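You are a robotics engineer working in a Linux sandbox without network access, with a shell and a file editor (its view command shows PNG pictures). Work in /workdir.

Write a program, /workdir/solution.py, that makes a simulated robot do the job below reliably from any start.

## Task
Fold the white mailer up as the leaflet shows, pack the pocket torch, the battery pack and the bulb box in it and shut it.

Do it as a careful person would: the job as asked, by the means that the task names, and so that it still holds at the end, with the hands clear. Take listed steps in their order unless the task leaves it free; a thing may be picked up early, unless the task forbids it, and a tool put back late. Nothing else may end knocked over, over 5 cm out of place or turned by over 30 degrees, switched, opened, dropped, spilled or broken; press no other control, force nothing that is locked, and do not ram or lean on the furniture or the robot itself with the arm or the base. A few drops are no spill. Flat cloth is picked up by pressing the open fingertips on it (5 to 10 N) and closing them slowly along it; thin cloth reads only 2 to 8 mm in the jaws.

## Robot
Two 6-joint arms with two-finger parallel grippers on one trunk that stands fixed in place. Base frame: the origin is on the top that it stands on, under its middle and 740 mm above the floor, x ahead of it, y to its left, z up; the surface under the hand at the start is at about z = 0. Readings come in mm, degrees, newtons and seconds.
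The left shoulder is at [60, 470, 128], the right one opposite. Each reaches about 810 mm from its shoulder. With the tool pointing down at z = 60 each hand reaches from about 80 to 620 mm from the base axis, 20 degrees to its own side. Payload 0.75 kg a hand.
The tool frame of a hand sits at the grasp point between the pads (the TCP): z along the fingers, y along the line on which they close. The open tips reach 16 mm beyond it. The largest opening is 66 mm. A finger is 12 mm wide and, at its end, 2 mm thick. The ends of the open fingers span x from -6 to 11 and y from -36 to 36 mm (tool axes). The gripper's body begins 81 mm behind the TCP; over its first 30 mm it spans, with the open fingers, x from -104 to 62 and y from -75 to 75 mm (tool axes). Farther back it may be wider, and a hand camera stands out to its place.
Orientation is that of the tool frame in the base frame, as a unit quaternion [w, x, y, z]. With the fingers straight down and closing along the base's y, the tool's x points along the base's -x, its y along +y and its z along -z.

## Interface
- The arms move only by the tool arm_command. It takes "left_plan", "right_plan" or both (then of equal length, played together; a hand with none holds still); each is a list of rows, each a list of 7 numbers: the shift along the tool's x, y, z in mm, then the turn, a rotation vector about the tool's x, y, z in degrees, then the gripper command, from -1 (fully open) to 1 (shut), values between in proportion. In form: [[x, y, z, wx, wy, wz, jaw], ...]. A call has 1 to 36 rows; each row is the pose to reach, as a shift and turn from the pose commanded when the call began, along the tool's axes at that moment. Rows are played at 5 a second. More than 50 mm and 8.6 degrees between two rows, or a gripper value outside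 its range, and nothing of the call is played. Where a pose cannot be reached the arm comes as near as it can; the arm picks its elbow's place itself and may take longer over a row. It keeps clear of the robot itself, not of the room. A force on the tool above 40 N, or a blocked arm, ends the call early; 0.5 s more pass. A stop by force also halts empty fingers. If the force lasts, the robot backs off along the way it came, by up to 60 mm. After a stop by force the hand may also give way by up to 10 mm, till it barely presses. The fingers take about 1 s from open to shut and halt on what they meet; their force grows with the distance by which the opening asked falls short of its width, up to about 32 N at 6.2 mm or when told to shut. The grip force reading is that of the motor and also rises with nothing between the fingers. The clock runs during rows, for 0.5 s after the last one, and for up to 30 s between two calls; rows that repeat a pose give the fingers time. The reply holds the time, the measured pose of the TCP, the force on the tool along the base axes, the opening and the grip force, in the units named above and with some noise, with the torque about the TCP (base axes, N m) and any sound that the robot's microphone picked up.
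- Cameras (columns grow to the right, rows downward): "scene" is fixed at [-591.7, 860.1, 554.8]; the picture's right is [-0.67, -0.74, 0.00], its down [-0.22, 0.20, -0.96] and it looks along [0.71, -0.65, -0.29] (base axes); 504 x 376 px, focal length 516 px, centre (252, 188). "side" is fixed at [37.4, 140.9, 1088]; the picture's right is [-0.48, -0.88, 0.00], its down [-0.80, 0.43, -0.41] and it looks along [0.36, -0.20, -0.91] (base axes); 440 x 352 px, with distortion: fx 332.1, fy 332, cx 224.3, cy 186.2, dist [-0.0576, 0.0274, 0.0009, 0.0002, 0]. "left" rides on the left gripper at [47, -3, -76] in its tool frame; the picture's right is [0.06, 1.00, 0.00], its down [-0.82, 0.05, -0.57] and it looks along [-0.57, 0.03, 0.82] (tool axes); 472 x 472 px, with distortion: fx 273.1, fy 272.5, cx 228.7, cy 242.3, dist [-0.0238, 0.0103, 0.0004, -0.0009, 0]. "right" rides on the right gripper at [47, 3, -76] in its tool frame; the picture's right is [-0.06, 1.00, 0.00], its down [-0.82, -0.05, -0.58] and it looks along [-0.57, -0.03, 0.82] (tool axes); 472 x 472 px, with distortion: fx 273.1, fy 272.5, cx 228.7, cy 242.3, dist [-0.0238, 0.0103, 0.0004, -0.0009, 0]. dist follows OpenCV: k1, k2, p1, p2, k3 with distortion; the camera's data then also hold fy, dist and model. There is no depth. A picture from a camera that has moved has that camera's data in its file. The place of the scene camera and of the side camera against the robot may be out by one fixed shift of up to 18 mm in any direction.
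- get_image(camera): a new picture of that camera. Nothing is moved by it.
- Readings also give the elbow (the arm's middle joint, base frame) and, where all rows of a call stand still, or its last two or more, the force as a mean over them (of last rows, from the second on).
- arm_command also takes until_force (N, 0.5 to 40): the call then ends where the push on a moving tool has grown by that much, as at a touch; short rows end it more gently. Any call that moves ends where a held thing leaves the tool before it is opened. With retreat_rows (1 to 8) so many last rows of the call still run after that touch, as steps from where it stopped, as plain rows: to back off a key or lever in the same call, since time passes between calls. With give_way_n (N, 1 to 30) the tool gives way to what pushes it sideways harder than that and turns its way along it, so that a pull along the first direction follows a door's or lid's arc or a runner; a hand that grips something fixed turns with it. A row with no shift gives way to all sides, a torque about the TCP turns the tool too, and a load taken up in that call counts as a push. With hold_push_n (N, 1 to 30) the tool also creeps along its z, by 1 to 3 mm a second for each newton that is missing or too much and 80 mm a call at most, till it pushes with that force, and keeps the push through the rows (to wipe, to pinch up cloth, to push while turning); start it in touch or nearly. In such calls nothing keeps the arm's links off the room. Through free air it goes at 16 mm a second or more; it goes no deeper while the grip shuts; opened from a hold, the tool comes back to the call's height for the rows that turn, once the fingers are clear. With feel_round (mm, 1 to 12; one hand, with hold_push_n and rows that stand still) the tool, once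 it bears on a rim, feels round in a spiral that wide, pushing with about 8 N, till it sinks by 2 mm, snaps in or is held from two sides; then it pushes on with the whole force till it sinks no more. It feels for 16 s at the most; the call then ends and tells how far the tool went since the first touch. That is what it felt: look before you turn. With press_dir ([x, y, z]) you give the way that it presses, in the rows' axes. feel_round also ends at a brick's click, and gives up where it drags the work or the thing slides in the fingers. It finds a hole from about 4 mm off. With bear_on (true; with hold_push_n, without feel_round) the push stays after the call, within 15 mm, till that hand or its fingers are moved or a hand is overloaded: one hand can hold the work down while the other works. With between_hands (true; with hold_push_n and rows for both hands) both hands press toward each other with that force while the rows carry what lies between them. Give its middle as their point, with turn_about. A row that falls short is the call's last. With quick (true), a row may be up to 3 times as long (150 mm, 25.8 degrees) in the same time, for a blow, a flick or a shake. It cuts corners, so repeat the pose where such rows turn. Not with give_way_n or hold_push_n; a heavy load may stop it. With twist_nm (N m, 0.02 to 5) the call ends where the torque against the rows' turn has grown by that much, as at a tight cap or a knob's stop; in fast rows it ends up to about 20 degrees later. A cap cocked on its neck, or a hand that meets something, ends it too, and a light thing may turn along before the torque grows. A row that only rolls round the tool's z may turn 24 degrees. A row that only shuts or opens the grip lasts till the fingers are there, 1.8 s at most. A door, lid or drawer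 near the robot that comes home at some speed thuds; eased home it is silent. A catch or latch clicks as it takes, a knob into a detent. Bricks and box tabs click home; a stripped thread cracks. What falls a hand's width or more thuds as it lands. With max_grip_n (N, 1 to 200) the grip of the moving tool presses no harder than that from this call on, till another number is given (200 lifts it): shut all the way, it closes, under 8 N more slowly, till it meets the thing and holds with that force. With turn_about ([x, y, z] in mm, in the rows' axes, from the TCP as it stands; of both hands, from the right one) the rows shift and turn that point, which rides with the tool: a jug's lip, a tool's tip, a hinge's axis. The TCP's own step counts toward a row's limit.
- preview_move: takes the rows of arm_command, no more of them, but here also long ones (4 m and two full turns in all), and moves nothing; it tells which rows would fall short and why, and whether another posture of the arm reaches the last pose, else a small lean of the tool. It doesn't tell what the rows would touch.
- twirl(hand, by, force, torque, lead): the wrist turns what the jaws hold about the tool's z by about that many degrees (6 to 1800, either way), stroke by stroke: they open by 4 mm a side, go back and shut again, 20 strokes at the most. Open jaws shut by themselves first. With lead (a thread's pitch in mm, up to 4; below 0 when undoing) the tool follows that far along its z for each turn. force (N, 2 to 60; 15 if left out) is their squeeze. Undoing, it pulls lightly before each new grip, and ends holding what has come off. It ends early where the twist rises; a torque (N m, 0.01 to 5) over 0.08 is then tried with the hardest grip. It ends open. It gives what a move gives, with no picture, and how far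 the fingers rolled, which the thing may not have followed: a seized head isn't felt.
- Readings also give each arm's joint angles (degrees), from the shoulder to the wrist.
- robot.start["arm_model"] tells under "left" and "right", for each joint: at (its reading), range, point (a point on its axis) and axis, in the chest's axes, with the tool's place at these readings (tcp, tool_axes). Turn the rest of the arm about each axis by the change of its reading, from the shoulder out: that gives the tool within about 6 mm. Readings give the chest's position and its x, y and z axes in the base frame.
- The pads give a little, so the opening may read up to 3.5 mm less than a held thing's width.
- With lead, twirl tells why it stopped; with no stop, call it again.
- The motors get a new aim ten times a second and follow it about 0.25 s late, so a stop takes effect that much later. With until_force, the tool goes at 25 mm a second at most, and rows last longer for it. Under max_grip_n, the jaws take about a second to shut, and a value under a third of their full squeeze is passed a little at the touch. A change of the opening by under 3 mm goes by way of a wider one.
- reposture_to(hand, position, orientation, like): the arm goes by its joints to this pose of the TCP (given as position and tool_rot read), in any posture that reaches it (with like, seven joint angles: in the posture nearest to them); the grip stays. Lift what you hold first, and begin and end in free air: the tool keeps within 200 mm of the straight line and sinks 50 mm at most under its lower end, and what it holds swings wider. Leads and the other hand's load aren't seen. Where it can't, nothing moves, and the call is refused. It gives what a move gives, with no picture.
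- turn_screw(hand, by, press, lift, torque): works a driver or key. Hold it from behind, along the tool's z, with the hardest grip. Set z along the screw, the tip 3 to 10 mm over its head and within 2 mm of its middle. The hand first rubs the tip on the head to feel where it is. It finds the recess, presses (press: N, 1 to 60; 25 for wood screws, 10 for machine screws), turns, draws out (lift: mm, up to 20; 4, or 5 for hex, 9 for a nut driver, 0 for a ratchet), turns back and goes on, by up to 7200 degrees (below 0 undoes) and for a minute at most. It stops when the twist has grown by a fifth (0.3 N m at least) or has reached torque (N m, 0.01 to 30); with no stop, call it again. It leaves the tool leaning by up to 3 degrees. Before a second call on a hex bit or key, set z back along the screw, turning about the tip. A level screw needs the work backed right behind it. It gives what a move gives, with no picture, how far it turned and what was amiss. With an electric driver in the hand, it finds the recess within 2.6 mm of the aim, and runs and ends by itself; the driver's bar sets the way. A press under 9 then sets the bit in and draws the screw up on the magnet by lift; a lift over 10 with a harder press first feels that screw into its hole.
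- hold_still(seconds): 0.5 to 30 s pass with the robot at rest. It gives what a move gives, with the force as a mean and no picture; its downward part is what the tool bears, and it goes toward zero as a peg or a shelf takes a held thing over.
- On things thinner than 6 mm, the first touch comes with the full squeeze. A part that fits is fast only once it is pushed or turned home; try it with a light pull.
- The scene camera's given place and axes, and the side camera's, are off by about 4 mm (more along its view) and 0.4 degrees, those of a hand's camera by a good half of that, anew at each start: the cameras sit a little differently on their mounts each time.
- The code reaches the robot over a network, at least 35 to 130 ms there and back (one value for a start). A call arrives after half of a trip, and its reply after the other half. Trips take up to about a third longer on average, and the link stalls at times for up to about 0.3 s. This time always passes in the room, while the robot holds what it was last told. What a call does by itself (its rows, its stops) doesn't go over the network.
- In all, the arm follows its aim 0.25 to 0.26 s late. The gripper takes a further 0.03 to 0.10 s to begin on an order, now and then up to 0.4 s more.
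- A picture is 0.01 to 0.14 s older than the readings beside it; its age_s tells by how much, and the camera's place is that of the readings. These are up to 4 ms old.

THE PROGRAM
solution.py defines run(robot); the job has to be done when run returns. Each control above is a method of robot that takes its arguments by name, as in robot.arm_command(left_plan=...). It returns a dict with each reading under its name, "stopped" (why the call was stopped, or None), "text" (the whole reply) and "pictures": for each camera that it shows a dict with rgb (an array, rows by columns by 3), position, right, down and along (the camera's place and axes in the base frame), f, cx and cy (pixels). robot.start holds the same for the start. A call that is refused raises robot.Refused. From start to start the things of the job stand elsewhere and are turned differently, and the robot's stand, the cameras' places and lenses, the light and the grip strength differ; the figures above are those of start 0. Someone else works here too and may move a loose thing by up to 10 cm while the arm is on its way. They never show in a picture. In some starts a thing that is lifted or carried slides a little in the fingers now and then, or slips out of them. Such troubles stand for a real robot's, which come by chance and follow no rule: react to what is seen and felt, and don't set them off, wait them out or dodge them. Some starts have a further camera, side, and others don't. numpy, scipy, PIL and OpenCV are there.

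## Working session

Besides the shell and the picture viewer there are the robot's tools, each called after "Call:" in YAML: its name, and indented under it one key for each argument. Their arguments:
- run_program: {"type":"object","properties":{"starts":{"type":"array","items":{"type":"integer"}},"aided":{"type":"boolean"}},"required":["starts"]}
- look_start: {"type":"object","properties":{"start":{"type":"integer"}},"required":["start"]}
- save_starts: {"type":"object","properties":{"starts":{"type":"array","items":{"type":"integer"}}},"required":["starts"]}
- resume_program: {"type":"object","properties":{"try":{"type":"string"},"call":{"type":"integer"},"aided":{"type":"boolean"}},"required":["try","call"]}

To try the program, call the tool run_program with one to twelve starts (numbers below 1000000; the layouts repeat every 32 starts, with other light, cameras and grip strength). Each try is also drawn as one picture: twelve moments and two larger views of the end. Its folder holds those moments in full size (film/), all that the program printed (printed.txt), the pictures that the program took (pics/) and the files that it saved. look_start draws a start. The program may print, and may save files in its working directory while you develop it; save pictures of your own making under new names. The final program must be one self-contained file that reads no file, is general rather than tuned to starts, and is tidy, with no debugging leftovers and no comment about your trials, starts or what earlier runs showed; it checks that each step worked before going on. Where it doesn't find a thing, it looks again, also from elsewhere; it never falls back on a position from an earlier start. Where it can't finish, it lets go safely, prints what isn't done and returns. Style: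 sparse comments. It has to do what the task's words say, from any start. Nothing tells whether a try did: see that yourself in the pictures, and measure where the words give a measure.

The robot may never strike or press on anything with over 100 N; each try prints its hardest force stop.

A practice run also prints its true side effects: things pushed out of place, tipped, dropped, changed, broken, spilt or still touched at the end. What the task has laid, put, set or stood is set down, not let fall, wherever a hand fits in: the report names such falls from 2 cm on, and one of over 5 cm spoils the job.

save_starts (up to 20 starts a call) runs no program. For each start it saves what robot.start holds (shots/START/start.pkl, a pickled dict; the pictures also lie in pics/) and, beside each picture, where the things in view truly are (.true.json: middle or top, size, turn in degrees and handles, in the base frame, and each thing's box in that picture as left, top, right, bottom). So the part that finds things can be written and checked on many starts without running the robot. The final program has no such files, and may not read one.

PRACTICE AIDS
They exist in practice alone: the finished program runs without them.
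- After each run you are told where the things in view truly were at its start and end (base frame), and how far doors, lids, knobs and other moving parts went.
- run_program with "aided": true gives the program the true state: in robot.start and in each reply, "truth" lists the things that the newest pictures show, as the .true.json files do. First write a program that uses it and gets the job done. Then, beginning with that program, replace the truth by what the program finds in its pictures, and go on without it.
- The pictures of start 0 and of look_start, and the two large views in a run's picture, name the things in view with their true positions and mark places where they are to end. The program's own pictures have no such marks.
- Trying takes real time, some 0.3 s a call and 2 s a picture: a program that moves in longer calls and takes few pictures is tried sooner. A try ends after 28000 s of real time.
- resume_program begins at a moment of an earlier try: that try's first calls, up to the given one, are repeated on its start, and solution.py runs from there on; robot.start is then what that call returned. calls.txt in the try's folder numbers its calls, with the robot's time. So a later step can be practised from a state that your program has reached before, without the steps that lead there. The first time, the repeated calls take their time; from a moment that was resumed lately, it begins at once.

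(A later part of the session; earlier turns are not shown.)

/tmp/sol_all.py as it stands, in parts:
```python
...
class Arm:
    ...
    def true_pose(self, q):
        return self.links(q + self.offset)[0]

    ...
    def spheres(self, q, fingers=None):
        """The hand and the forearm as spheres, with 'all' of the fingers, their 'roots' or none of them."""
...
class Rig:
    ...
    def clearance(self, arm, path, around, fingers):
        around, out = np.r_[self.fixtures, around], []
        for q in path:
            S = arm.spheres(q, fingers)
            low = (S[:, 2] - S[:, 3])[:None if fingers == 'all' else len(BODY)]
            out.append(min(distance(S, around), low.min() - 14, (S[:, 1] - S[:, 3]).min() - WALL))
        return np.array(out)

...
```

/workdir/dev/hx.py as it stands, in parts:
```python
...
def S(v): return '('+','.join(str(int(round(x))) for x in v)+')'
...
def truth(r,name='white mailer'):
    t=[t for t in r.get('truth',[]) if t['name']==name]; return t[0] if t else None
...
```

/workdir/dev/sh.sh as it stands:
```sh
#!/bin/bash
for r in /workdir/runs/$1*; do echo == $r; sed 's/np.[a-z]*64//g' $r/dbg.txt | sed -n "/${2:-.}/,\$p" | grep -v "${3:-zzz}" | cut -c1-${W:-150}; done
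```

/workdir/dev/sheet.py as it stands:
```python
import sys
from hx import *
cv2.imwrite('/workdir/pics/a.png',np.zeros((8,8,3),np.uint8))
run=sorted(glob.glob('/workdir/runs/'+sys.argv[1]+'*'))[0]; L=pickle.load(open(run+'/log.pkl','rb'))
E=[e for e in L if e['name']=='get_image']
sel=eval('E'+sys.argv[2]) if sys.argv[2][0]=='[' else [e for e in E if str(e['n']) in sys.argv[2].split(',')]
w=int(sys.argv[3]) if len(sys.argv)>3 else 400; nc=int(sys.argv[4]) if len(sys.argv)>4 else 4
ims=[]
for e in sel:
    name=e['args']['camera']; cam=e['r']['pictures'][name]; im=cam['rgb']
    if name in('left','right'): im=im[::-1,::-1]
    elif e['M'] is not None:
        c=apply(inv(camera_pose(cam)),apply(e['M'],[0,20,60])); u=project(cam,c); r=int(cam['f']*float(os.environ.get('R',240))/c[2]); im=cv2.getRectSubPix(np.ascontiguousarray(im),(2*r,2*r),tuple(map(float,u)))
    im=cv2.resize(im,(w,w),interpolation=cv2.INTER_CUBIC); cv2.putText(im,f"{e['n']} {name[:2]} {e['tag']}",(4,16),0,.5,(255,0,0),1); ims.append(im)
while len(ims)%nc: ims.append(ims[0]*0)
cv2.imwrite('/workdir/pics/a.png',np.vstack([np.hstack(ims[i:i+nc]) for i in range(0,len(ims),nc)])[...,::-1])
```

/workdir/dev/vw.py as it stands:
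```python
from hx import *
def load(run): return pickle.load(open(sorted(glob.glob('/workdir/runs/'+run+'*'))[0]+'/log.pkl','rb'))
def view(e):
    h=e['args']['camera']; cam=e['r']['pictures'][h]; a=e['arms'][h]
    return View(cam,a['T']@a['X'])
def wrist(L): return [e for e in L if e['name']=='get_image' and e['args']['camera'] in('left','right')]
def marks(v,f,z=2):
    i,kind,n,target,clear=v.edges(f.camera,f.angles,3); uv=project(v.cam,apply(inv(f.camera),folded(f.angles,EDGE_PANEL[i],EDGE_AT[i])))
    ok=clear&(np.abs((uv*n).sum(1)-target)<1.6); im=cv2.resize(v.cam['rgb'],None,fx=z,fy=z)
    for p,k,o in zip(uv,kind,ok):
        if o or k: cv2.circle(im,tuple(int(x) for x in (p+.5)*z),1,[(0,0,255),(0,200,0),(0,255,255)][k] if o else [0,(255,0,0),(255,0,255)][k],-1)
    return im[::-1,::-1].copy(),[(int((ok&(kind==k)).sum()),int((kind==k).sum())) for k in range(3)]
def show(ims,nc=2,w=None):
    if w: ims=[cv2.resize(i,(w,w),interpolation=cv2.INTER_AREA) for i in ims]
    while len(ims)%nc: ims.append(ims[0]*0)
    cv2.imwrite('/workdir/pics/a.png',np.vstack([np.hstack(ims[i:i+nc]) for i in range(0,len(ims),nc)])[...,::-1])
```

Call:
run_program:
  starts: [197,205,206,208,216,217,218,219,220,221]
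  aided: true

```text
start 197: the program ran to its end; ended at 177 s after 143 calls; force stops 2, the hardest at 40 N; side effects: none; picture: runs/062_start197/film.png
truly, at the start (base frame, mm): white mailer middle [331.0, -125.0, 2.0], turned 117.0 degrees; pocket torch middle [503.0, 154.0, 9.0], turned 72.0 degrees; white mailer inside top [327.0, -127.0, 3.0], turned 117.0 degrees; battery pack middle [312.0, -394.0, 8.0], turned 18.0 degrees; bulb box middle [198.0, -427.0, 8.0], turned 177.0 degrees; white mailer right outer wall middle [276.0, -18.0, 2.0], turned to -0.0 degrees (shut 90.0, open 0.0); white mailer right wall top middle [260.0, 13.0, 2.0], turned to 0.0 degrees (shut 90.0, open 0.0); white mailer right inner wall middle [244.0, 43.0, 2.0], turned to 0.0 degrees (shut 90.0, open 0.0); white mailer right front ear middle [355.0, 9.0, 2.0], turned to -0.0 degrees (shut 90.0, open 0.0); white mailer right back ear middle [208.0, -67.0, 2.0], turned to 0.0 degrees (shut 90.0, open 0.0); white mailer front wall middle [405.0, -87.0, 2.0], turned to 0.0 degrees (shut 90.0, open 0.0); white mailer back wall middle [256.0, -164.0, 2.0], turned to -0.0 degrees (shut 90.0, open 0.0); white mailer right lid wing middle [137.0, -112.0, 2.0], turned to 0.0 degrees (shut 90.0, open 0.0); white mailer lid middle [183.0, -201.0, 2.0], turned to -0.0 degrees (shut 90.0, open 0.0); white mailer left front ear middle [453.0, -184.0, 2.0], turned to -0.0 degrees (shut 90.0, open 0.0); white mailer left outer wall middle [385.0, -232.0, 2.0], turned to -0.0 degrees (shut 90.0, open 0.0)
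truly, at the end (base frame, mm): white mailer middle [331.0, -125.0, 2.0], turned 117.0 degrees; pocket torch middle [503.0, 154.0, 9.0], turned 72.0 degrees; white mailer inside top [327.0, -127.0, 3.0], turned 117.0 degrees; battery pack middle [334.0, -454.0, 8.0], turned 4.0 degrees; bulb box middle [112.0, -431.0, 8.0], turned 178.0 degrees; white mailer left inner wall middle [417.0, -293.0, 2.0], turned to 0.0 degrees (shut 90.0, open 0.0); white mailer left back ear middle [306.0, -259.0, 2.0], turned to 0.0 degrees (shut 90.0, open 0.0); white mailer left wall top middle [401.0, -263.0, 2.0], turned to 0.0 degrees (shut 90.0, open 0.0); white mailer left lid wing middle [228.0, -290.0, 2.0], turned to 0.0 degrees (shut 90.0, open 0.0); white mailer left outer wall middle [385.0, -232.0, 2.0], turned to -0.0 degrees (shut 90.0, open 0.0); reflector cup middle [328.0, 360.0, 12.0], turned -90.0 degrees; reflector cup middle [328.0, 435.0, 12.0], turned -90.0 degrees; lens disc middle [408.0, 360.0, 9.0], turned -90.0 degrees; lens disc middle [408.0, 435.0, 9.0], turned -90.0 degrees; lamp module middle [258.0, 360.0, 8.0], turned -90.0 degrees; lamp module middle [258.0, 435.0, 8.0], turned -90.0 degrees
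truly, parts that move: white mailer right outer wall turns from 90 (shut) to 0 (open) degrees: -0 at the start, -0 to -0 on the way, -0 at the end; white mailer right wall top turns from 90 (shut) to 0 (open) degrees: 0 at the start, 0 to 0 on the way, 0 at the end; white mailer right inner wall turns from 90 (shut) to 0 (open) degrees: 0 at the start, 0 to 0 on the way, 0 at the end; white mailer right front ear turns from 90 (shut) to 0 (open) degrees: -0 at the start, -0 to -0 on the way, -0 at the end; white mailer right back ear turns from 90 (shut) to 0 (open) degrees: 0 at the start, 0 to 0 on the way, 0 at the end; white mailer front wall turns from 90 (shut) to 0 (open) degrees: 0 at the start, 0 to 0 on the way, 0 at the end; white mailer back wall turns from 90 (shut) to 0 (open) degrees: -0 at the start, -0 to -0 on the way, -0 at the end; white mailer right lid wing turns from 90 (shut) to 0 (open) degrees: 0 at the start, 0 to 0 on the way, 0 at the end
At laying the blank ready: the bulb box is not in sight
At laying the blank ready: stopped (right hand): the force on the tool passed its limit at 40 N (the readings are from after the stop); the commanded pose is now the measured one
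At laying the blank ready: stopped (right hand): the force on the tool passed its limit at 40 N (the readings are from after the stop); the commanded pose is now the measured one
At laying the blank ready: the right hand has no way to work at [ 114. -424.   20.]
At laying the blank ready: the right hand has no way to work at [ 114. -424.   20.]
Not done: laying the blank ready, the front wall, the back wall, the left ears, the right ears, the right wall, the left wall, packing, the left wing, the tuck flap, the right wing, the lid, shutting

start 205: the program ran to its end; ended at 1121 s after 682 calls; force stops 0; side effects: none; picture: runs/062_start205/film.png
truly, at the start (base frame, mm): white mailer middle [257.0, -268.0, 2.0], turned -32.0 degrees; pocket torch middle [317.0, 92.0, 9.0], turned -81.0 degrees; white mailer inside top [259.0, -265.0, 3.0], turned -32.0 degrees; battery pack middle [223.0, -475.0, 8.0], turned 175.0 degrees; bulb box middle [484.0, -436.0, 8.0], turned 155.0 degrees; lens disc middle [408.0, 435.0, 9.0], turned -90.0 degrees; reflector cup middle [328.0, 435.0, 12.0], turned -90.0 degrees; driver block middle [503.0, 440.0, 13.0], turned -90.0 degrees; lens disc middle [408.0, 360.0, 9.0], turned -90.0 degrees; alloy thumb nut middle [483.0, 380.0, 9.0], turned 90.0 degrees; reflector cup middle [328.0, 360.0, 12.0], turned -90.0 degrees; lamp module middle [258.0, 435.0, 8.0], turned -90.0 degrees; lamp module middle [258.0, 360.0, 8.0], turned -90.0 degrees; lens disc middle [408.0, 285.0, 9.0], turned -90.0 degrees; alloy thumb nut middle [533.0, 335.0, 9.0], turned 90.0 degrees; reflector cup middle [328.0, 285.0, 12.0], turned -90.0 degrees
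truly, at the end (base frame, mm): white mailer middle [290.0, 47.0, 2.0], turned 85.0 degrees; pocket torch middle [260.0, 62.0, 12.0], turned -96.0 degrees; white mailer inside top [286.0, 47.0, 3.0], turned 85.0 degrees; battery pack middle [306.0, 71.0, 11.0], turned 83.0 degrees; bulb box middle [296.0, 8.0, 11.0], turned 175.0 degrees; reflector cup middle [328.0, 360.0, 12.0], turned -90.0 degrees; reflector cup middle [328.0, 435.0, 12.0], turned -90.0 degrees; lens disc middle [408.0, 360.0, 9.0], turned -90.0 degrees; lens disc middle [408.0, 435.0, 9.0], turned -90.0 degrees; lamp module middle [258.0, 360.0, 8.0], turned -90.0 degrees; reflector cup middle [328.0, 285.0, 12.0], turned -90.0 degrees; lamp module middle [258.0, 435.0, 8.0], turned -90.0 degrees; lens disc middle [408.0, 285.0, 9.0], turned -90.0 degrees; lamp module middle [258.0, 285.0, 8.0], turned -90.0 degrees; alloy thumb nut middle [483.0, 380.0, 9.0], turned 90.0 degrees; driver block middle [503.0, 440.0, 13.0], turned -90.0 degrees
truly, parts that move: white mailer back wall turns from 90 (shut) to 0 (open) degrees: -0 at the start, -0 to 145.6 on the way, 91.2 at the end; white mailer front wall turns from 90 (shut) to 0 (open) degrees: 0 at the start, 0 to 147.3 on the way, 88.9 at the end; white mailer left outer wall turns from 90 (shut) to 0 (open) degrees: -0 at the start, -0.1 to 90.4 on the way, 89.6 at the end; white mailer left back ear turns from 90 (shut) to 0 (open) degrees: 0 at the start, -21.5 to 148.3 on the way, 89.5 at the end; white mailer right outer wall turns from 90 (shut) to 0 (open) degrees: -0 at the start, -0.1 to 90.4 on the way, 89.6 at the end; white mailer right back ear turns from 90 (shut) to 0 (open) degrees: 0 at the start, -21.5 to 148.5 on the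 way, 89.5 at the end; white mailer left front ear turns from 90 (shut) to 0 (open) degrees: -0 at the start, -29.1 to 156.9 on the way, 89.5 at the end; white mailer left lid wing turns from 90 (shut) to 0 (open) degrees: 0 at the start, 0 to 162.2 on the way, 92.4 at the end
The mailer is folded, packed and shut.

start 206: the program ran to its end; ended at 1158 s after 729 calls; force stops 0; side effects: none; picture: runs/062_start206/film.png
truly, at the start (base frame, mm): white mailer middle [251.0, -169.0, 2.0], turned -141.0 degrees; pocket torch middle [318.0, 127.0, 9.0], turned 62.0 degrees; white mailer inside top [254.0, -172.0, 3.0], turned -141.0 degrees; battery pack middle [216.0, -424.0, 8.0], turned 125.0 degrees; bulb box middle [493.0, -443.0, 8.0], turned 96.0 degrees; lens disc middle [408.0, 435.0, 9.0], turned -90.0 degrees; reflector cup middle [328.0, 435.0, 12.0], turned -90.0 degrees; driver block middle [503.0, 440.0, 13.0], turned -90.0 degrees; lens disc middle [408.0, 360.0, 9.0], turned -90.0 degrees; alloy thumb nut middle [483.0, 380.0, 9.0], turned 90.0 degrees; reflector cup middle [328.0, 360.0, 12.0], turned -90.0 degrees; lamp module middle [258.0, 435.0, 8.0], turned -90.0 degrees; lamp module middle [258.0, 360.0, 8.0], turned -90.0 degrees; lens disc middle [408.0, 285.0, 9.0], turned -90.0 degrees; alloy thumb nut middle [533.0, 335.0, 9.0], turned 90.0 degrees; reflector cup middle [328.0, 285.0, 12.0], turned -90.0 degrees
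truly, at the end (base frame, mm): white mailer middle [313.0, 45.0, 2.0], turned 87.0 degrees; pocket torch middle [287.0, 55.0, 12.0], turned 88.0 degrees; white mailer inside top [309.0, 45.0, 3.0], turned 87.0 degrees; battery pack middle [331.0, 66.0, 11.0], turned 85.0 degrees; bulb box middle [319.0, 3.0, 11.0], turned 179.0 degrees; reflector cup middle [328.0, 360.0, 12.0], turned -90.0 degrees; reflector cup middle [328.0, 435.0, 12.0], turned -90.0 degrees; lens disc middle [408.0, 360.0, 9.0], turned -90.0 degrees; lamp module middle [258.0, 360.0, 8.0], turned -90.0 degrees; lens disc middle [408.0, 435.0, 9.0], turned -90.0 degrees; reflector cup middle [328.0, 285.0, 12.0], turned -90.0 degrees; lamp module middle [258.0, 435.0, 8.0], turned -90.0 degrees; lens disc middle [408.0, 285.0, 9.0], turned -90.0 degrees; lamp module middle [258.0, 285.0, 8.0], turned -90.0 degrees; alloy thumb nut middle [483.0, 380.0, 9.0], turned 90.0 degrees; driver block middle [503.0, 440.0, 13.0], turned -90.0 degrees
truly, parts that move: white mailer back wall turns from 90 (shut) to 0 (open) degrees: -0 at the start, -0.1 to 145.2 on the way, 91.2 at the end; white mailer right back ear turns from 90 (shut) to 0 (open) degrees: 0 at the start, -20.5 to 143.9 on the way, 89.5 at the end; white mailer right outer wall turns from 90 (shut) to 0 (open) degrees: -0 at the start, -0.1 to 90.4 on the way, 89.6 at the end; white mailer lid turns from 90 (shut) to 0 (open) degrees: -0 at the start, -6.4 to 91.4 on the way, 90.3 at the end; white mailer right lid wing turns from 90 (shut) to 0 (open) degrees: 0 at the start, 0 to 167.8 on the way, 95.7 at the end; white mailer right wall top turns from 90 (shut) to 0 (open) degrees: 0 at the start, -0.7 to 96.2 on the way, 80.6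 at the end; white mailer front wall turns from 90 (shut) to 0 (open) degrees: 0 at the start, 0 to 147.1 on the way, 89.1 at the end; white mailer left outer wall turns from 90 (shut) to 0 (open) degrees: -0 at the start, -0.2 to 90.4 on the way, 89.6 at the end
At the left wing: a wing does not stay bent
The mailer is folded, packed and shut.

start 208: the program ran to its end; ended at 1188 s after 736 calls; force stops 0; side effects: none; picture: runs/062_start208/film.png
truly, at the start (base frame, mm): white mailer middle [281.0, -225.0, 2.0], turned 123.0 degrees; pocket torch middle [457.0, 69.0, 9.0], turned -163.0 degrees; white mailer inside top [277.0, -227.0, 3.0], turned 123.0 degrees; battery pack middle [277.0, -437.0, 8.0], turned -42.0 degrees; bulb box middle [340.0, -510.0, 8.0], turned 70.0 degrees; lens disc middle [408.0, 435.0, 9.0], turned -90.0 degrees; reflector cup middle [328.0, 435.0, 12.0], turned -90.0 degrees; white mailer left back ear middle [271.0, -360.0, 2.0], turned to 0.0 degrees (shut 90.0, open 0.0); driver block middle [503.0, 440.0, 13.0], turned -90.0 degrees; white mailer left outer wall middle [347.0, -325.0, 2.0], turned to -0.0 degrees (shut 90.0, open 0.0); lens disc middle [408.0, 360.0, 9.0], turned -90.0 degrees; white mailer left wall top middle [366.0, -354.0, 2.0], turned to 0.0 degrees (shut 90.0, open 0.0); alloy thumb nut middle [483.0, 380.0, 9.0], turned 90.0 degrees; reflector cup middle [328.0, 360.0, 12.0], turned -90.0 degrees; white mailer left inner wall middle [384.0, -383.0, 2.0], turned to 0.0 degrees (shut 90.0, open 0.0); white mailer left lid wing middle [197.0, -400.0, 2.0], turned to 0.0 degrees (shut 90.0, open 0.0)
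truly, at the end (base frame, mm): white mailer middle [323.0, 45.0, 2.0], turned 89.0 degrees; pocket torch middle [298.0, 55.0, 12.0], turned -91.0 degrees; white mailer inside top [319.0, 45.0, 3.0], turned 89.0 degrees; battery pack middle [342.0, 71.0, 11.0], turned -87.0 degrees; bulb box middle [337.0, 6.0, 11.0], turned -1.0 degrees; reflector cup middle [328.0, 360.0, 12.0], turned -90.0 degrees; reflector cup middle [328.0, 435.0, 12.0], turned -90.0 degrees; lens disc middle [408.0, 360.0, 9.0], turned -90.0 degrees; lens disc middle [408.0, 435.0, 9.0], turned -90.0 degrees; lamp module middle [258.0, 360.0, 8.0], turned -90.0 degrees; reflector cup middle [328.0, 285.0, 12.0], turned -90.0 degrees; lamp module middle [258.0, 435.0, 8.0], turned -90.0 degrees; lens disc middle [408.0, 285.0, 9.0], turned -90.0 degrees; alloy thumb nut middle [483.0, 380.0, 9.0], turned 90.0 degrees; lamp module middle [258.0, 285.0, 8.0], turned -90.0 degrees; driver block middle [503.0, 440.0, 13.0], turned -90.0 degrees
truly, parts that move: white mailer left back ear turns from 90 (shut) to 0 (open) degrees: 0 at the start, -19.1 to 149.3 on the way, 89.5 at the end; white mailer left outer wall turns from 90 (shut) to 0 (open) degrees: -0 at the start, -0.1 to 90.4 on the way, 89.6 at the end; white mailer left wall top turns from 90 (shut) to 0 (open) degrees: 0 at the start, -0.5 to 96.8 on the way, 83.8 at the end; white mailer left inner wall turns from 90 (shut) to 0 (open) degrees: 0 at the start, 0 to 100.9 on the way, 95.5 at the end; white mailer left lid wing turns from 90 (shut) to 0 (open) degrees: 0 at the start, 0 to 168.8 on the way, 95.9 at the end; white mailer back wall turns from 90 (shut) to 0 (open) degrees: -0 at the start, -0 to 144.7 on the way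, 91.2 at the end; white mailer right back ear turns from 90 (shut) to 0 (open) degrees: 0 at the start, -19.1 to 146.7 on the way, 89.5 at the end; white mailer lid turns from 90 (shut) to 0 (open) degrees: -0 at the start, -4.3 to 91.4 on the way, 91.4 at the end
At the right wing: a wing does not stay bent
The mailer is folded, packed and shut.

start 216: the program ran to its end; ended at 1131 s after 713 calls; force stops 0; side effects: none; picture: runs/062_start216/film.png
truly, at the start (base frame, mm): white mailer middle [432.0, -150.0, 2.0], turned 98.0 degrees; pocket torch middle [274.0, 132.0, 9.0], turned 119.0 degrees; white mailer inside top [428.0, -151.0, 3.0], turned 98.0 degrees; battery pack middle [527.0, -467.0, 8.0], turned -116.0 degrees; bulb box middle [250.0, -402.0, 8.0], turned -130.0 degrees; lens disc middle [408.0, 435.0, 9.0], turned -90.0 degrees; reflector cup middle [328.0, 435.0, 12.0], turned -90.0 degrees; driver block middle [503.0, 440.0, 13.0], turned -90.0 degrees; white mailer left lid wing middle [280.0, -271.0, 2.0], turned to 0.0 degrees (shut 90.0, open 0.0); lens disc middle [408.0, 360.0, 9.0], turned -90.0 degrees; white mailer left back ear middle [364.0, -268.0, 2.0], turned to 0.0 degrees (shut 90.0, open 0.0); alloy thumb nut middle [483.0, 380.0, 9.0], turned 90.0 degrees; reflector cup middle [328.0, 360.0, 12.0], turned -90.0 degrees; white mailer left wall top middle [452.0, -304.0, 2.0], turned to 0.0 degrees (shut 90.0, open 0.0); white mailer left inner wall middle [457.0, -338.0, 2.0], turned to 0.0 degrees (shut 90.0, open 0.0); white mailer left outer wall middle [448.0, -269.0, 2.0], turned to -0.0 degrees (shut 90.0, open 0.0)
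truly, at the end (base frame, mm): white mailer middle [324.0, 42.0, 2.0], turned 89.0 degrees; pocket torch middle [295.0, 53.0, 12.0], turned 90.0 degrees; white mailer inside top [320.0, 42.0, 3.0], turned 89.0 degrees; battery pack middle [340.0, 66.0, 11.0], turned -88.0 degrees; bulb box middle [339.0, 2.0, 11.0], turned 179.0 degrees; reflector cup middle [328.0, 360.0, 12.0], turned -90.0 degrees; reflector cup middle [328.0, 435.0, 12.0], turned -90.0 degrees; lens disc middle [408.0, 360.0, 9.0], turned -90.0 degrees; lens disc middle [408.0, 435.0, 9.0], turned -90.0 degrees; reflector cup middle [328.0, 285.0, 12.0], turned -90.0 degrees; lamp module middle [258.0, 360.0, 8.0], turned -90.0 degrees; lens disc middle [408.0, 285.0, 9.0], turned -90.0 degrees; lamp module middle [258.0, 285.0, 8.0], turned -90.0 degrees; alloy thumb nut middle [483.0, 380.0, 9.0], turned 90.0 degrees; driver block middle [503.0, 440.0, 13.0], turned -90.0 degrees; switch cap middle [488.0, 285.0, 8.0], turned -90.0 degrees
truly, parts that move: white mailer left lid wing turns from 90 (shut) to 0 (open) degrees: 0 at the start, 0 to 163.4 on the way, 95.5 at the end; white mailer left back ear turns from 90 (shut) to 0 (open) degrees: 0 at the start, -22.3 to 148.8 on the way, 89.5 at the end; white mailer left wall top turns from 90 (shut) to 0 (open) degrees: 0 at the start, -0.6 to 97.7 on the way, 86.9 at the end; white mailer left inner wall turns from 90 (shut) to 0 (open) degrees: 0 at the start, 0 to 110.2 on the way, 92.4 at the end; white mailer left outer wall turns from 90 (shut) to 0 (open) degrees: -0 at the start, -0.1 to 90.4 on the way, 89.6 at the end; white mailer back wall turns from 90 (shut) to 0 (open) degrees: -0 at the start, -0.1 to 145.9 on the way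, 91.2 at the end; white mailer lid turns from 90 (shut) to 0 (open) degrees: -0 at the start, -6.8 to 91.4 on the way, 91.4 at the end; white mailer tuck flap turns from 90 (shut) to 0 (open) degrees: -0 at the start, -0 to 141 on the way, 88.2 at the end
The mailer is folded, packed and shut.

start 217: the program ran to its end; ended at 1101 s after 693 calls; force stops 0; side effects: none; picture: runs/062_start217/film.png
truly, at the start (base frame, mm): white mailer middle [177.0, -226.0, 2.0], turned -64.0 degrees; pocket torch middle [350.0, 54.0, 9.0], turned 78.0 degrees; white mailer inside top [180.0, -225.0, 3.0], turned -64.0 degrees; battery pack middle [272.0, -500.0, 8.0], turned 88.0 degrees; bulb box middle [352.0, -514.0, 8.0], turned 7.0 degrees; white mailer left lid wing middle [282.0, -63.0, 2.0], turned to 0.0 degrees (shut 90.0, open 0.0); white mailer left back ear middle [203.0, -93.0, 2.0], turned to 0.0 degrees (shut 90.0, open 0.0); white mailer lid middle [326.0, -153.0, 2.0], turned to -0.0 degrees (shut 90.0, open 0.0); white mailer tuck flap middle [397.0, -118.0, 2.0], turned to -0.0 degrees (shut 90.0, open 0.0); white mailer back wall middle [252.0, -189.0, 2.0], turned to -0.0 degrees (shut 90.0, open 0.0); white mailer left wall top middle [108.0, -87.0, 2.0], turned to 0.0 degrees (shut 90.0, open 0.0); white mailer left inner wall middle [93.0, -57.0, 2.0], turned to 0.0 degrees (shut 90.0, open 0.0); white mailer left outer wall middle [124.0, -119.0, 2.0], turned to -0.0 degrees (shut 90.0, open 0.0); white mailer right inner wall middle [260.0, -396.0, 2.0], turned to 0.0 degrees (shut 90.0, open 0.0); white mailer right lid wing middle [370.0, -243.0, 2.0], turned to 0.0 degrees (shut 90.0, open 0.0); white mailer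 right wall top middle [245.0, -365.0, 2.0], turned to 0.0 degrees (shut 90.0, open 0.0)
truly, at the end (base frame, mm): white mailer middle [316.0, 47.0, 2.0], turned 87.0 degrees; pocket torch middle [290.0, 58.0, 12.0], turned 87.0 degrees; white mailer inside top [312.0, 47.0, 3.0], turned 87.0 degrees; battery pack middle [337.0, 68.0, 11.0], turned 82.0 degrees; bulb box middle [329.0, 6.0, 11.0], turned -4.0 degrees; reflector cup middle [328.0, 360.0, 12.0], turned -90.0 degrees; lens disc middle [408.0, 435.0, 9.0], turned -90.0 degrees; reflector cup middle [328.0, 285.0, 12.0], turned -90.0 degrees; lamp module middle [258.0, 360.0, 8.0], turned -90.0 degrees; alloy thumb nut middle [483.0, 380.0, 9.0], turned 90.0 degrees; lamp module middle [258.0, 285.0, 8.0], turned -90.0 degrees; driver block middle [503.0, 440.0, 13.0], turned -90.0 degrees; alloy thumb nut middle [533.0, 335.0, 9.0], turned 90.0 degrees; white mailer right wall top middle [321.0, 132.0, 65.0], turned to 82.6 degrees (shut 90.0, open 0.0); white mailer right outer wall middle [321.0, 136.0, 33.0], turned to 89.6 degrees (shut 90.0, open 0.0); white mailer right front ear middle [351.0, 130.0, 32.0], turned to 89.5 degrees (shut 90.0, open 0.0)
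truly, parts that move: white mailer left lid wing turns from 90 (shut) to 0 (open) degrees: 0 at the start, 0 to 163.8 on the way, 94.8 at the end; white mailer left back ear turns from 90 (shut) to 0 (open) degrees: 0 at the start, -23.2 to 152.6 on the way, 89.5 at the end; white mailer lid turns from 90 (shut) to 0 (open) degrees: -0 at the start, -9.1 to 91.4 on the way, 91.4 at the end; white mailer tuck flap turns from 90 (shut) to 0 (open) degrees: -0 at the start, -0 to 132.1 on the way, 88.2 at the end; white mailer back wall turns from 90 (shut) to 0 (open) degrees: -0 at the start, -0.1 to 146.2 on the way, 91.2 at the end; white mailer left wall top turns from 90 (shut) to 0 (open) degrees: 0 at the start, -0.8 to 98.1 on the way, 84.1 at the end; white mailer left inner wall turns from 90 (shut) to 0 (open) degrees: 0 at the start, 0 to 110.2 on the way, 95.2 at the end; white mailer left outer wall turns from 90 (shut) to 0 (open) degrees: -0 at the start, -0.1 to 90.4 on the way, 89.6 at the end
At the left wing: a wing does not stay bent
The mailer is folded, packed and shut.

start 218: the program ran to its end; ended at 1109 s after 701 calls; force stops 0; side effects: none; picture: runs/062_start218/film.png
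truly, at the start (base frame, mm): white mailer middle [319.0, -171.0, 2.0], turned -83.0 degrees; pocket torch middle [246.0, 139.0, 9.0], turned -173.0 degrees; white mailer inside top [323.0, -170.0, 3.0], turned -83.0 degrees; battery pack middle [437.0, -363.0, 8.0], turned -59.0 degrees; bulb box middle [536.0, -498.0, 8.0], turned -103.0 degrees; lens disc middle [408.0, 435.0, 9.0], turned -90.0 degrees; reflector cup middle [328.0, 435.0, 12.0], turned -90.0 degrees; white mailer right wall top middle [337.0, -325.0, 2.0], turned to 0.0 degrees (shut 90.0, open 0.0); driver block middle [503.0, 440.0, 13.0], turned -90.0 degrees; white mailer right inner wall middle [341.0, -359.0, 2.0], turned to 0.0 degrees (shut 90.0, open 0.0); white mailer right outer wall middle [333.0, -290.0, 2.0], turned to -0.0 degrees (shut 90.0, open 0.0); lens disc middle [408.0, 360.0, 9.0], turned -90.0 degrees; white mailer right front ear middle [249.0, -288.0, 2.0], turned to -0.0 degrees (shut 90.0, open 0.0); alloy thumb nut middle [483.0, 380.0, 9.0], turned 90.0 degrees; reflector cup middle [328.0, 360.0, 12.0], turned -90.0 degrees; white mailer right back ear middle [413.0, -268.0, 2.0], turned to 0.0 degrees (shut 90.0, open 0.0)
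truly, at the end (base frame, mm): white mailer middle [330.0, 47.0, 2.0], turned 88.0 degrees; pocket torch middle [298.0, 61.0, 12.0], turned -92.0 degrees; white mailer inside top [326.0, 47.0, 3.0], turned 88.0 degrees; battery pack middle [346.0, 71.0, 11.0], turned -90.0 degrees; bulb box middle [340.0, 6.0, 11.0], turned 177.0 degrees; reflector cup middle [328.0, 360.0, 12.0], turned -90.0 degrees; reflector cup middle [328.0, 435.0, 12.0], turned -90.0 degrees; lens disc middle [408.0, 360.0, 9.0], turned -90.0 degrees; lens disc middle [408.0, 435.0, 9.0], turned -90.0 degrees; lamp module middle [258.0, 360.0, 8.0], turned -90.0 degrees; reflector cup middle [328.0, 285.0, 12.0], turned -90.0 degrees; lens disc middle [408.0, 285.0, 9.0], turned -90.0 degrees; lamp module middle [258.0, 285.0, 8.0], turned -90.0 degrees; alloy thumb nut middle [483.0, 380.0, 9.0], turned 90.0 degrees; driver block middle [503.0, 440.0, 13.0], turned -90.0 degrees; switch cap middle [488.0, 285.0, 8.0], turned -90.0 degrees
truly, parts that move: white mailer right wall top turns from 90 (shut) to 0 (open) degrees: 0 at the start, -0.9 to 94.9 on the way, 81.9 at the end; white mailer right inner wall turns from 90 (shut) to 0 (open) degrees: 0 at the start, 0 to 98.9 on the way, 97.4 at the end; white mailer right outer wall turns from 90 (shut) to 0 (open) degrees: -0 at the start, -0.1 to 90.4 on the way, 89.6 at the end; white mailer right front ear turns from 90 (shut) to 0 (open) degrees: -0 at the start, -35.2 to 151.1 on the way, 89.5 at the end; white mailer right back ear turns from 90 (shut) to 0 (open) degrees: 0 at the start, -20.9 to 136.9 on the way, 89.5 at the end; white mailer back wall turns from 90 (shut) to 0 (open) degrees: -0 at the start, -0.1 to 145.4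 on the way, 91.2 at the end; white mailer front wall turns from 90 (shut) to 0 (open) degrees: 0 at the start, 0 to 148.7 on the way, 88.8 at the end; white mailer left outer wall turns from 90 (shut) to 0 (open) degrees: -0 at the start, -0.1 to 90.4 on the way, 89.6 at the end
The mailer is folded, packed and shut.

start 219: the program ran to its end; ended at 1055 s after 664 calls; force stops 0; side effects: none; picture: runs/062_start219/film.png
truly, at the start (base frame, mm): white mailer middle [301.0, -254.0, 2.0], turned 29.0 degrees; pocket torch middle [382.0, 63.0, 9.0], turned 65.0 degrees; white mailer inside top [299.0, -251.0, 3.0], turned 29.0 degrees; battery pack middle [391.0, -425.0, 8.0], turned 63.0 degrees; bulb box middle [453.0, -444.0, 8.0], turned -63.0 degrees; lens disc middle [408.0, 435.0, 9.0], turned -90.0 degrees; reflector cup middle [328.0, 435.0, 12.0], turned -90.0 degrees; driver block middle [503.0, 440.0, 13.0], turned -90.0 degrees; lens disc middle [408.0, 360.0, 9.0], turned -90.0 degrees; white mailer left front ear middle [247.0, -379.0, 2.0], turned to -0.0 degrees (shut 90.0, open 0.0); alloy thumb nut middle [483.0, 380.0, 9.0], turned 90.0 degrees; white mailer front wall middle [342.0, -327.0, 2.0], turned to 0.0 degrees (shut 90.0, open 0.0); reflector cup middle [328.0, 360.0, 12.0], turned -90.0 degrees; lamp module middle [258.0, 435.0, 8.0], turned -90.0 degrees; lamp module middle [258.0, 360.0, 8.0], turned -90.0 degrees; white mailer left outer wall middle [196.0, -312.0, 2.0], turned to -0.0 degrees (shut 90.0, open 0.0)
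truly, at the end (base frame, mm): white mailer middle [294.0, 48.0, 2.0], turned 82.0 degrees; pocket torch middle [270.0, 63.0, 12.0], turned 86.0 degrees; white mailer inside top [290.0, 49.0, 3.0], turned 82.0 degrees; battery pack middle [317.0, 71.0, 11.0], turned 78.0 degrees; bulb box middle [302.0, 6.0, 11.0], turned -8.0 degrees; reflector cup middle [328.0, 360.0, 12.0], turned -90.0 degrees; reflector cup middle [328.0, 435.0, 12.0], turned -90.0 degrees; lens disc middle [408.0, 360.0, 9.0], turned -90.0 degrees; lens disc middle [408.0, 435.0, 9.0], turned -90.0 degrees; reflector cup middle [328.0, 285.0, 12.0], turned -90.0 degrees; lamp module middle [258.0, 360.0, 8.0], turned -90.0 degrees; lamp module middle [258.0, 435.0, 8.0], turned -90.0 degrees; lens disc middle [408.0, 285.0, 9.0], turned -90.0 degrees; alloy thumb nut middle [483.0, 380.0, 9.0], turned 90.0 degrees; driver block middle [503.0, 440.0, 13.0], turned -90.0 degrees; switch cap middle [488.0, 285.0, 8.0], turned -90.0 degrees
truly, parts that move: white mailer left front ear turns from 90 (shut) to 0 (open) degrees: -0 at the start, -28.8 to 155.6 on the way, 89.5 at the end; white mailer front wall turns from 90 (shut) to 0 (open) degrees: 0 at the start, 0 to 147.3 on the way, 89.1 at the end; white mailer left outer wall turns from 90 (shut) to 0 (open) degrees: -0 at the start, -0.1 to 90.4 on the way, 89.6 at the end; white mailer back wall turns from 90 (shut) to 0 (open) degrees: -0 at the start, -0.1 to 145.1 on the way, 91.2 at the end; white mailer left back ear turns from 90 (shut) to 0 (open) degrees: 0 at the start, -20.2 to 149.1 on the way, 89.5 at the end; white mailer left wall top turns from 90 (shut) to 0 (open) degrees: 0 at the start, -0.3 to 97.7 on the way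, 83 at the end; white mailer lid turns from 90 (shut) to 0 (open) degrees: -0 at the start, -12.5 to 91.4 on the way, 91.4 at the end; white mailer left lid wing turns from 90 (shut) to 0 (open) degrees: 0 at the start, 0 to 163.6 on the way, 95.6 at the end
The mailer is folded, packed and shut.

start 220: the program ran to its end; ended at 1099 s after 708 calls; force stops 1, the hardest at 40 N; side effects: none; picture: runs/062_start220/film.png
truly, at the start (base frame, mm): white mailer middle [305.0, -141.0, 2.0], turned 84.0 degrees; pocket torch middle [304.0, 148.0, 9.0], turned -122.0 degrees; white mailer inside top [301.0, -141.0, 3.0], turned 84.0 degrees; battery pack middle [341.0, -513.0, 8.0], turned -179.0 degrees; bulb box middle [391.0, -394.0, 8.0], turned 62.0 degrees; white mailer right outer wall middle [319.0, -22.0, 2.0], turned to -0.0 degrees (shut 90.0, open 0.0); white mailer right wall top middle [322.0, 13.0, 2.0], turned to 0.0 degrees (shut 90.0, open 0.0); white mailer right back ear middle [235.0, -25.0, 2.0], turned to 0.0 degrees (shut 90.0, open 0.0); white mailer right inner wall middle [326.0, 47.0, 2.0], turned to 0.0 degrees (shut 90.0, open 0.0); white mailer right front ear middle [399.0, -43.0, 2.0], turned to -0.0 degrees (shut 90.0, open 0.0); white mailer right lid wing middle [151.0, -23.0, 2.0], turned to 0.0 degrees (shut 90.0, open 0.0); white mailer back wall middle [222.0, -132.0, 2.0], turned to -0.0 degrees (shut 90.0, open 0.0); white mailer front wall middle [388.0, -150.0, 2.0], turned to 0.0 degrees (shut 90.0, open 0.0); white mailer left inner wall middle [284.0, -329.0, 2.0], turned to 0.0 degrees (shut 90.0, open 0.0); white mailer lid middle [140.0, -123.0, 2.0], turned to -0.0 degrees (shut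 90.0, open 0.0); white mailer left wall top middle [288.0, -295.0, 2.0], turned to 0.0 degrees (shut 90.0, open 0.0)
truly, at the end (base frame, mm): white mailer middle [311.0, 49.0, 2.0], turned 89.0 degrees; pocket torch middle [284.0, 63.0, 12.0], turned -92.0 degrees; white mailer inside top [307.0, 49.0, 3.0], turned 89.0 degrees; battery pack middle [333.0, 73.0, 11.0], turned 87.0 degrees; bulb box middle [328.0, 6.0, 11.0], turned 178.0 degrees; reflector cup middle [328.0, 360.0, 12.0], turned -90.0 degrees; reflector cup middle [328.0, 435.0, 12.0], turned -90.0 degrees; lens disc middle [408.0, 360.0, 9.0], turned -90.0 degrees; reflector cup middle [328.0, 285.0, 12.0], turned -90.0 degrees; lens disc middle [408.0, 435.0, 9.0], turned -90.0 degrees; lens disc middle [408.0, 285.0, 9.0], turned -90.0 degrees; alloy thumb nut middle [483.0, 380.0, 9.0], turned 90.0 degrees; driver block middle [503.0, 440.0, 13.0], turned -90.0 degrees; switch cap middle [488.0, 285.0, 8.0], turned -90.0 degrees; white mailer right wall top middle [313.0, 134.0, 65.0], turned to 82.1 degrees (shut 90.0, open 0.0); alloy thumb nut middle [533.0, 335.0, 9.0], turned 90.0 degrees
truly, parts that move: white mailer right outer wall turns from 90 (shut) to 0 (open) degrees: -0 at the start, -0.1 to 90.4 on the way, 89.6 at the end; white mailer right wall top turns from 90 (shut) to 0 (open) degrees: 0 at the start, -0.5 to 97.3 on the way, 82.1 at the end; white mailer right back ear turns from 90 (shut) to 0 (open) degrees: 0 at the start, -18.2 to 148.9 on the way, 89.5 at the end; white mailer right inner wall turns from 90 (shut) to 0 (open) degrees: 0 at the start, 0 to 98.8 on the way, 97.2 at the end; white mailer right front ear turns from 90 (shut) to 0 (open) degrees: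 -0 at the start, -27.9 to 155.7 on the way, 89.5 at the end; white mailer right lid wing turns from 90 (shut) to 0 (open) degrees: 0 at the start, -0.8 to 167.5 on the way, 95.4 at the end; white mailer back wall turns from 90 (shut) to 0 (open) degrees: -0 at the start, -0.1 to 144.3 on the way, 91.2 at the end; white mailer front wall turns from 90 (shut) to 0 (open) degrees: 0 at the start, 0 to 146.8 on the way, 88.2 at the end
At laying the blank ready: stopped in row 14 (right hand): the force on the tool passed its limit at 40 N (the readings are from after the stop); the commanded pose is now the measured one
The mailer is folded, packed and shut.

start 221: the program ran to its end; ended at 1248 s after 802 calls; force stops 1, the hardest at 40 N; side effects: none; picture: runs/062_start221/film.png
truly, at the start (base frame, mm): white mailer middle [262.0, -112.0, 2.0], turned 180.0 degrees; pocket torch middle [382.0, 66.0, 9.0], turned -145.0 degrees; white mailer inside top [262.0, -116.0, 3.0], turned 180.0 degrees; battery pack middle [330.0, -489.0, 8.0], turned -1.0 degrees; bulb box middle [460.0, -293.0, 8.0], turned -40.0 degrees; white mailer front wall middle [262.0, -28.0, 2.0], turned to 0.0 degrees (shut 90.0, open 0.0); white mailer left front ear middle [370.0, -29.0, 2.0], turned to -0.0 degrees (shut 90.0, open 0.0); white mailer right front ear middle [154.0, -29.0, 2.0], turned to -0.0 degrees (shut 90.0, open 0.0); white mailer left outer wall middle [382.0, -112.0, 2.0], turned to -0.0 degrees (shut 90.0, open 0.0); white mailer left wall top middle [417.0, -112.0, 2.0], turned to 0.0 degrees (shut 90.0, open 0.0); white mailer right outer wall middle [142.0, -112.0, 2.0], turned to -0.0 degrees (shut 90.0, open 0.0); white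 mailer back wall middle [262.0, -196.0, 2.0], turned to -0.0 degrees (shut 90.0, open 0.0); white mailer left inner wall middle [451.0, -112.0, 2.0], turned to 0.0 degrees (shut 90.0, open 0.0); white mailer left back ear middle [370.0, -194.0, 2.0], turned to 0.0 degrees (shut 90.0, open 0.0); white mailer right wall top middle [107.0, -111.0, 2.0], turned to 0.0 degrees (shut 90.0, open 0.0); white mailer right back ear middle [154.0, -194.0, 2.0], turned to 0.0 degrees (shut 90.0, open 0.0)
truly, at the end (base frame, mm): white mailer middle [296.0, 43.0, 2.0], turned 89.0 degrees; pocket torch middle [270.0, 58.0, 12.0], turned -90.0 degrees; white mailer inside top [292.0, 44.0, 3.0], turned 89.0 degrees; battery pack middle [316.0, 66.0, 11.0], turned -86.0 degrees; bulb box middle [309.0, 3.0, 11.0], turned 179.0 degrees; reflector cup middle [328.0, 360.0, 12.0], turned -90.0 degrees; lens disc middle [408.0, 360.0, 9.0], turned -90.0 degrees; lamp module middle [258.0, 360.0, 8.0], turned -90.0 degrees; lens disc middle [408.0, 435.0, 9.0], turned -90.0 degrees; reflector cup middle [328.0, 285.0, 12.0], turned -90.0 degrees; lens disc middle [408.0, 285.0, 9.0], turned -90.0 degrees; lamp module middle [258.0, 285.0, 8.0], turned -90.0 degrees; alloy thumb nut middle [483.0, 380.0, 9.0], turned 90.0 degrees; driver block middle [503.0, 440.0, 13.0], turned -90.0 degrees; switch cap middle [488.0, 285.0, 8.0], turned -90.0 degrees; alloy thumb nut middle [533.0, 335.0, 9.0], turned 90.0 degrees
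truly, parts that move: white mailer front wall turns from 90 (shut) to 0 (open) degrees: 0 at the start, 0 to 147.8 on the way, 89.1 at the end; white mailer left front ear turns from 90 (shut) to 0 (open) degrees: -0 at the start, -31.5 to 155.9 on the way, 89.5 at the end; white mailer right front ear turns from 90 (shut) to 0 (open) degrees: -0 at the start, -31.5 to 150.1 on the way, 89.5 at the end; white mailer left outer wall turns from 90 (shut) to 0 (open) degrees: -0 at the start, -0.1 to 90.4 on the way, 89.6 at the end; white mailer left wall top turns from 90 (shut) to 0 (open) degrees: 0 at the start, -0.6 to 98.5 on the way, 87.5 at the end; white mailer right outer wall turns from 90 (shut) to 0 (open) degrees: -0 at the start, -0.1 to 90.4 on the way, 89.6 at the end; white mailer back wall turns from 90 (shut) to 0 (open) degrees: -0 at the start, -0.1 to 144.9 on the way, 91.2 at the end; white mailer left inner wall turns from 90 (shut) to 0 (open) degrees: 0 at the start, 0 to 110.1 on the way, 91.8 at the end
At laying the blank ready: stopped in row 15 (right hand): the force on the tool passed its limit at 40 N (the readings are from after the stop); the commanded pose is now the measured one
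At packing: stopped in row 4 (left hand): the held thing left the tool; the commanded pose is now the measured one
The mailer is folded, packed and shut.
```

```bash
cd /workdir/dev; W=125 sh sh.sh 062_start197 'STEP lay' 'look' | head -24; python3 - <<'E'
from vw import *
L=load('062_start197'); last=None
for e in L:
    t=truth(e['r'],BULB)
    if t and (last is None or norm(np.array(t['centre'])-last)>2): last=np.array(t['centre']); print(e['n'],e['name'],e['tag'][:20],last,S(e['arms']['right']['T'][:3,3]))
E
```

```text
== /workdir/runs/062_start197
 32 STEP laying the blank ready: M(-3,-4,0) r(-254,120,299) e(-1,0,1) F(1,-5,3) clock 41
 34 work grip 0 0 cost 2: M(-3,-4,0)
 38 item battery pack: (309,-392) err(2,-3,-1)
 43 gripped 29.2: M(-3,-4,0) r(-229,138,2) e(2,2,-2) F(-1,0,2)
 49 down 29.2: M(-3,-4,0) r(-296,146,4) e(0,1,0) F(-1,0,2) poc(169,-284,9,-45,1) bat(-298,142,10,-113,0) bul(-212,251,8,60,0)
 52 item battery pack: (330,-455) err(4,1,1)
 60 work grip 180 12 cost 14: M(-3,-4,0)
 85 TROUBLE the bulb box is not in sight: M(-3,-4,0) l(188,-226,289) e(1,-1,-1) F(5,4,-4)
 88 STEP laying the blank ready: M(-3,-4,0) r(-237,104,225) e(-1,1,0) F(-1,0,-3) clock 102
  98 !! stopped (right hand): the force on the tool passed its limit at 40 N (the readings are from after the stop); the comm
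 99 TROUBLE stopped (right hand): the force on the tool passed its limit at 40 N (the readings are from after the stop); the 
104 STEP laying the blank ready: M(-2,-4,0) r(-383,104,384) e(1,0,1) F(-2,-4,4) clock 124
  114 !! stopped (right hand): the force on the tool passed its limit at 40 N (the readings are from after the stop); the com
115 TROUBLE stopped (right hand): the force on the tool passed its limit at 40 N (the readings are from after the stop); the 
119 STEP laying the blank ready: M(-2,-4,0) r(-364,112,378) e(0,1,0) F(0,-3,1) clock 145
128 TROUBLE the right hand has no way to work at [ 114. -424.   20.]: M(-2,-4,0) r(-193,280,296) e(1,1,0) F(-1,-2,2)
130 STEP laying the blank ready: M(-2,-4,0) r(-193,281,296) e(1,1,0) F(-1,-3,2) clock 157
135 TROUBLE the right hand has no way to work at [ 114. -424.   20.]: M(-2,-4,0) r(-153,45,149) e(0,0,1) F(0,-4,0)
1 get_image STEP finding the thi [ 198. -427.    8.] (289,-302,315)
62 reposture_to work grip 180 12 cos [ 153. -429.    8.] (203,-428,72)
63 arm_command work grip 180 12 cos [ 112. -431.    8.] (204,-428,75)
```

```bash
cd /workdir/dev; python3 - <<'E'
from vw import *
L=load('062_start197')
for e in L:
    if e['n'] in (96,97,98,113,114):
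        a=e['arms']['right']; print(e['n'],e['name'],S(a['q']),S(a['T'][:3,3]),e['r'].get('right_elbow'),e['r'].get('right_ft_force'),(S(e['args']['like']),S(e['args']['position'])) if e['name'][0]=='r' else '')
print(L[0]['r'].keys().__len__())
st=pickle.load(open('/workdir/shots/0/start.pkl','rb')); print(st['arm_model']['right']['range'])
E=[e for e in L if e['name']=='get_image' and e['args']['camera']=='right' and 60<e['n']<135]; print([e['n'] for e in E])
E
python3 sheet.py 062_start197 '64,67,126' 380 3
```

```text
96 get_image (31,-2,88,-147,-70,-71) (381,-160,308) None None 
97 reposture_to (5,-22,99,-55,11,15) (493,-474,516) [5.9, -471.7, 429.2] [4.2, 1.9, 2.9] ('(5,-22,0,98,-54,12,14)', '(486,-465,528)')
98 reposture_to (-4,-32,103,-7,53,54) (395,-516,395) [-47.3, -460.9, 413.6] [-2.6, 0.7, -3.4] ('(-20,-41,0,109,40,94,100)', '(262,-408,361)')
113 reposture_to (2,-23,101,-51,3,-11) (490,-473,519) [-1.6, -471.2, 428.0] [3.8, 1.2, 1.4] ('(2,-23,0,101,-51,3,-12)', '(481,-462,533)')
114 reposture_to (-6,-35,105,1,54,49) (380,-503,389) [-60.6, -459.7, 406.0] [-0.9, 1.5, 0.0] ('(-20,-41,0,109,40,94,100)', '(262,-408,361)')
5
[[-175.0, 175.0], [-104.0, 70.0], [0.0, 0.0], [2.0, 178.0], [-175.0, 175.0], [-105.0, 126.0], [-175.0, 175.0]]
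[65, 67, 69, 72, 75, 77, 91, 94, 96, 108, 110, 112, 121, 123, 125, 127, 134]
```

```bash
cd /workdir/dev; python3 - <<'E'
from vw import *
j=pickle.load(open(glob.glob('/workdir/runs/062_start197/mark_104.pkl')[0],'rb')); arm=j.right
a,b=np.array([2,-23,101,-51,3,-12.]),np.array([-20,-41,109,40,94,100.])
for t in np.linspace(0,1,6):
    q=a+(b-a)*t; P=arm.spheres(q,'all'); print(t.round(1),S(q),S(arm.true_pose(q)[:3,3]),'ymin',round((P[:,1]-P[:,3]).min()),'clear',j.clearance(arm,[q],np.zeros((0,4)),'all').round())
# reposture legs that start near q5=0, all runs
import glob
n=k=0
for f in sorted(glob.glob('/workdir/runs/062*/log.pkl')):
    L=pickle.load(open(f,'rb'))
    for p,e in zip(L,L[1:]):
        if e['name']=='reposture_to':
            h=e['args']['hand']; q0=p['arms'][h]['q']; q1=np.array(e['args']['like'])[JOINTS]
            if abs(q0[4])<12 and np.abs(q1-q0).max()>40: n+=1; k+=bool(e['r']['stopped'])
print(n,k)
E
python3 sheet.py 062_start197 '65,127,134' 380 3
```

```text
0.0 (2,-23,101,-51,3,-12) (488,-475,522) ymin -527 clear [73.]
0.2 (-2,-27,103,-33,21,10) (461,-534,476) ymin -584 clear [16.]
0.4 (-7,-30,104,-15,39,33) (421,-549,419) ymin -595 clear [5.]
0.6 (-11,-34,106,4,58,55) (373,-521,372) ymin -612 clear [-12.]
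0.8 (-16,-37,107,22,76,78) (320,-466,352) ymin -593 clear [7.]
1.0 (-20,-41,109,40,94,100) (259,-405,361) ymin -555 clear [45.]
6 2
```

View /workdir/pics/a.png

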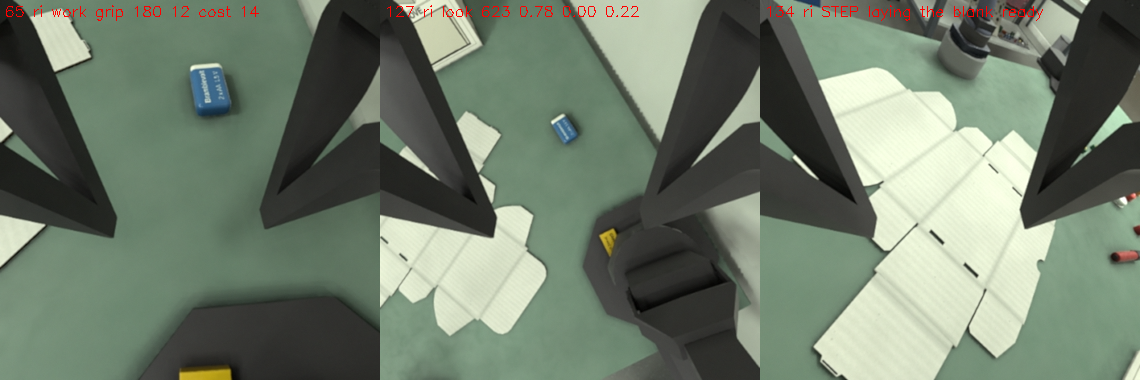

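```bash
cd /workdir/dev; cat > td.py <<'E'
from vw import *
import sys
for f in sorted(sum((glob.glob('/workdir/runs/'+g+'*/log.pkl') for g in sys.argv[1:]),[])):
    L=pickle.load(open(f,'rb')); o=[]
    for name in ITEMS:
        last=None; ev=[]
        for e in L:
            t=truth(e['r'],name)
            if not t: continue
            c=np.array(t['centre'])
            if last is not None and norm(c-last)>8 and c[2]<10 and last[2]<10 and not any(a['width']<55 and norm(a['T'][:3,3]-c)<40 for a in e['arms'].values()):
                if ev and norm(ev[-1][1]-last)<3: ev[-1][1]=c
                else: ev.append([last,c,e['n'],e['tag'][:9]])
            last=c
        o+=[f"{name[:3]}@{n} {tag} {S(a[:2])}>{S(b[:2])}" for a,b,n,tag in ev]
    if o: print(f.split('/')[-2][:3],f.split('/')[-2][9:],*o)
E
python3 td.py 057 058 059 062 | cut -c1-170
```

```text
057 116 bul@555 look 168  (442,-452)>(486,-483)
058 131 bat@43 look 668  (251,-475)>(318,-451)
059 174 bat@66 item batt (216,-424)>(158,-480)
059 176 bat@517 look 299  (420,-471)>(402,-411)
059 182 poc@36 look 617  (409,81)>(446,110)
062 197 bul@62 work grip (198,-427)>(112,-431)
062 221 poc@510 gripped 1 (459,148)>(423,194)
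```

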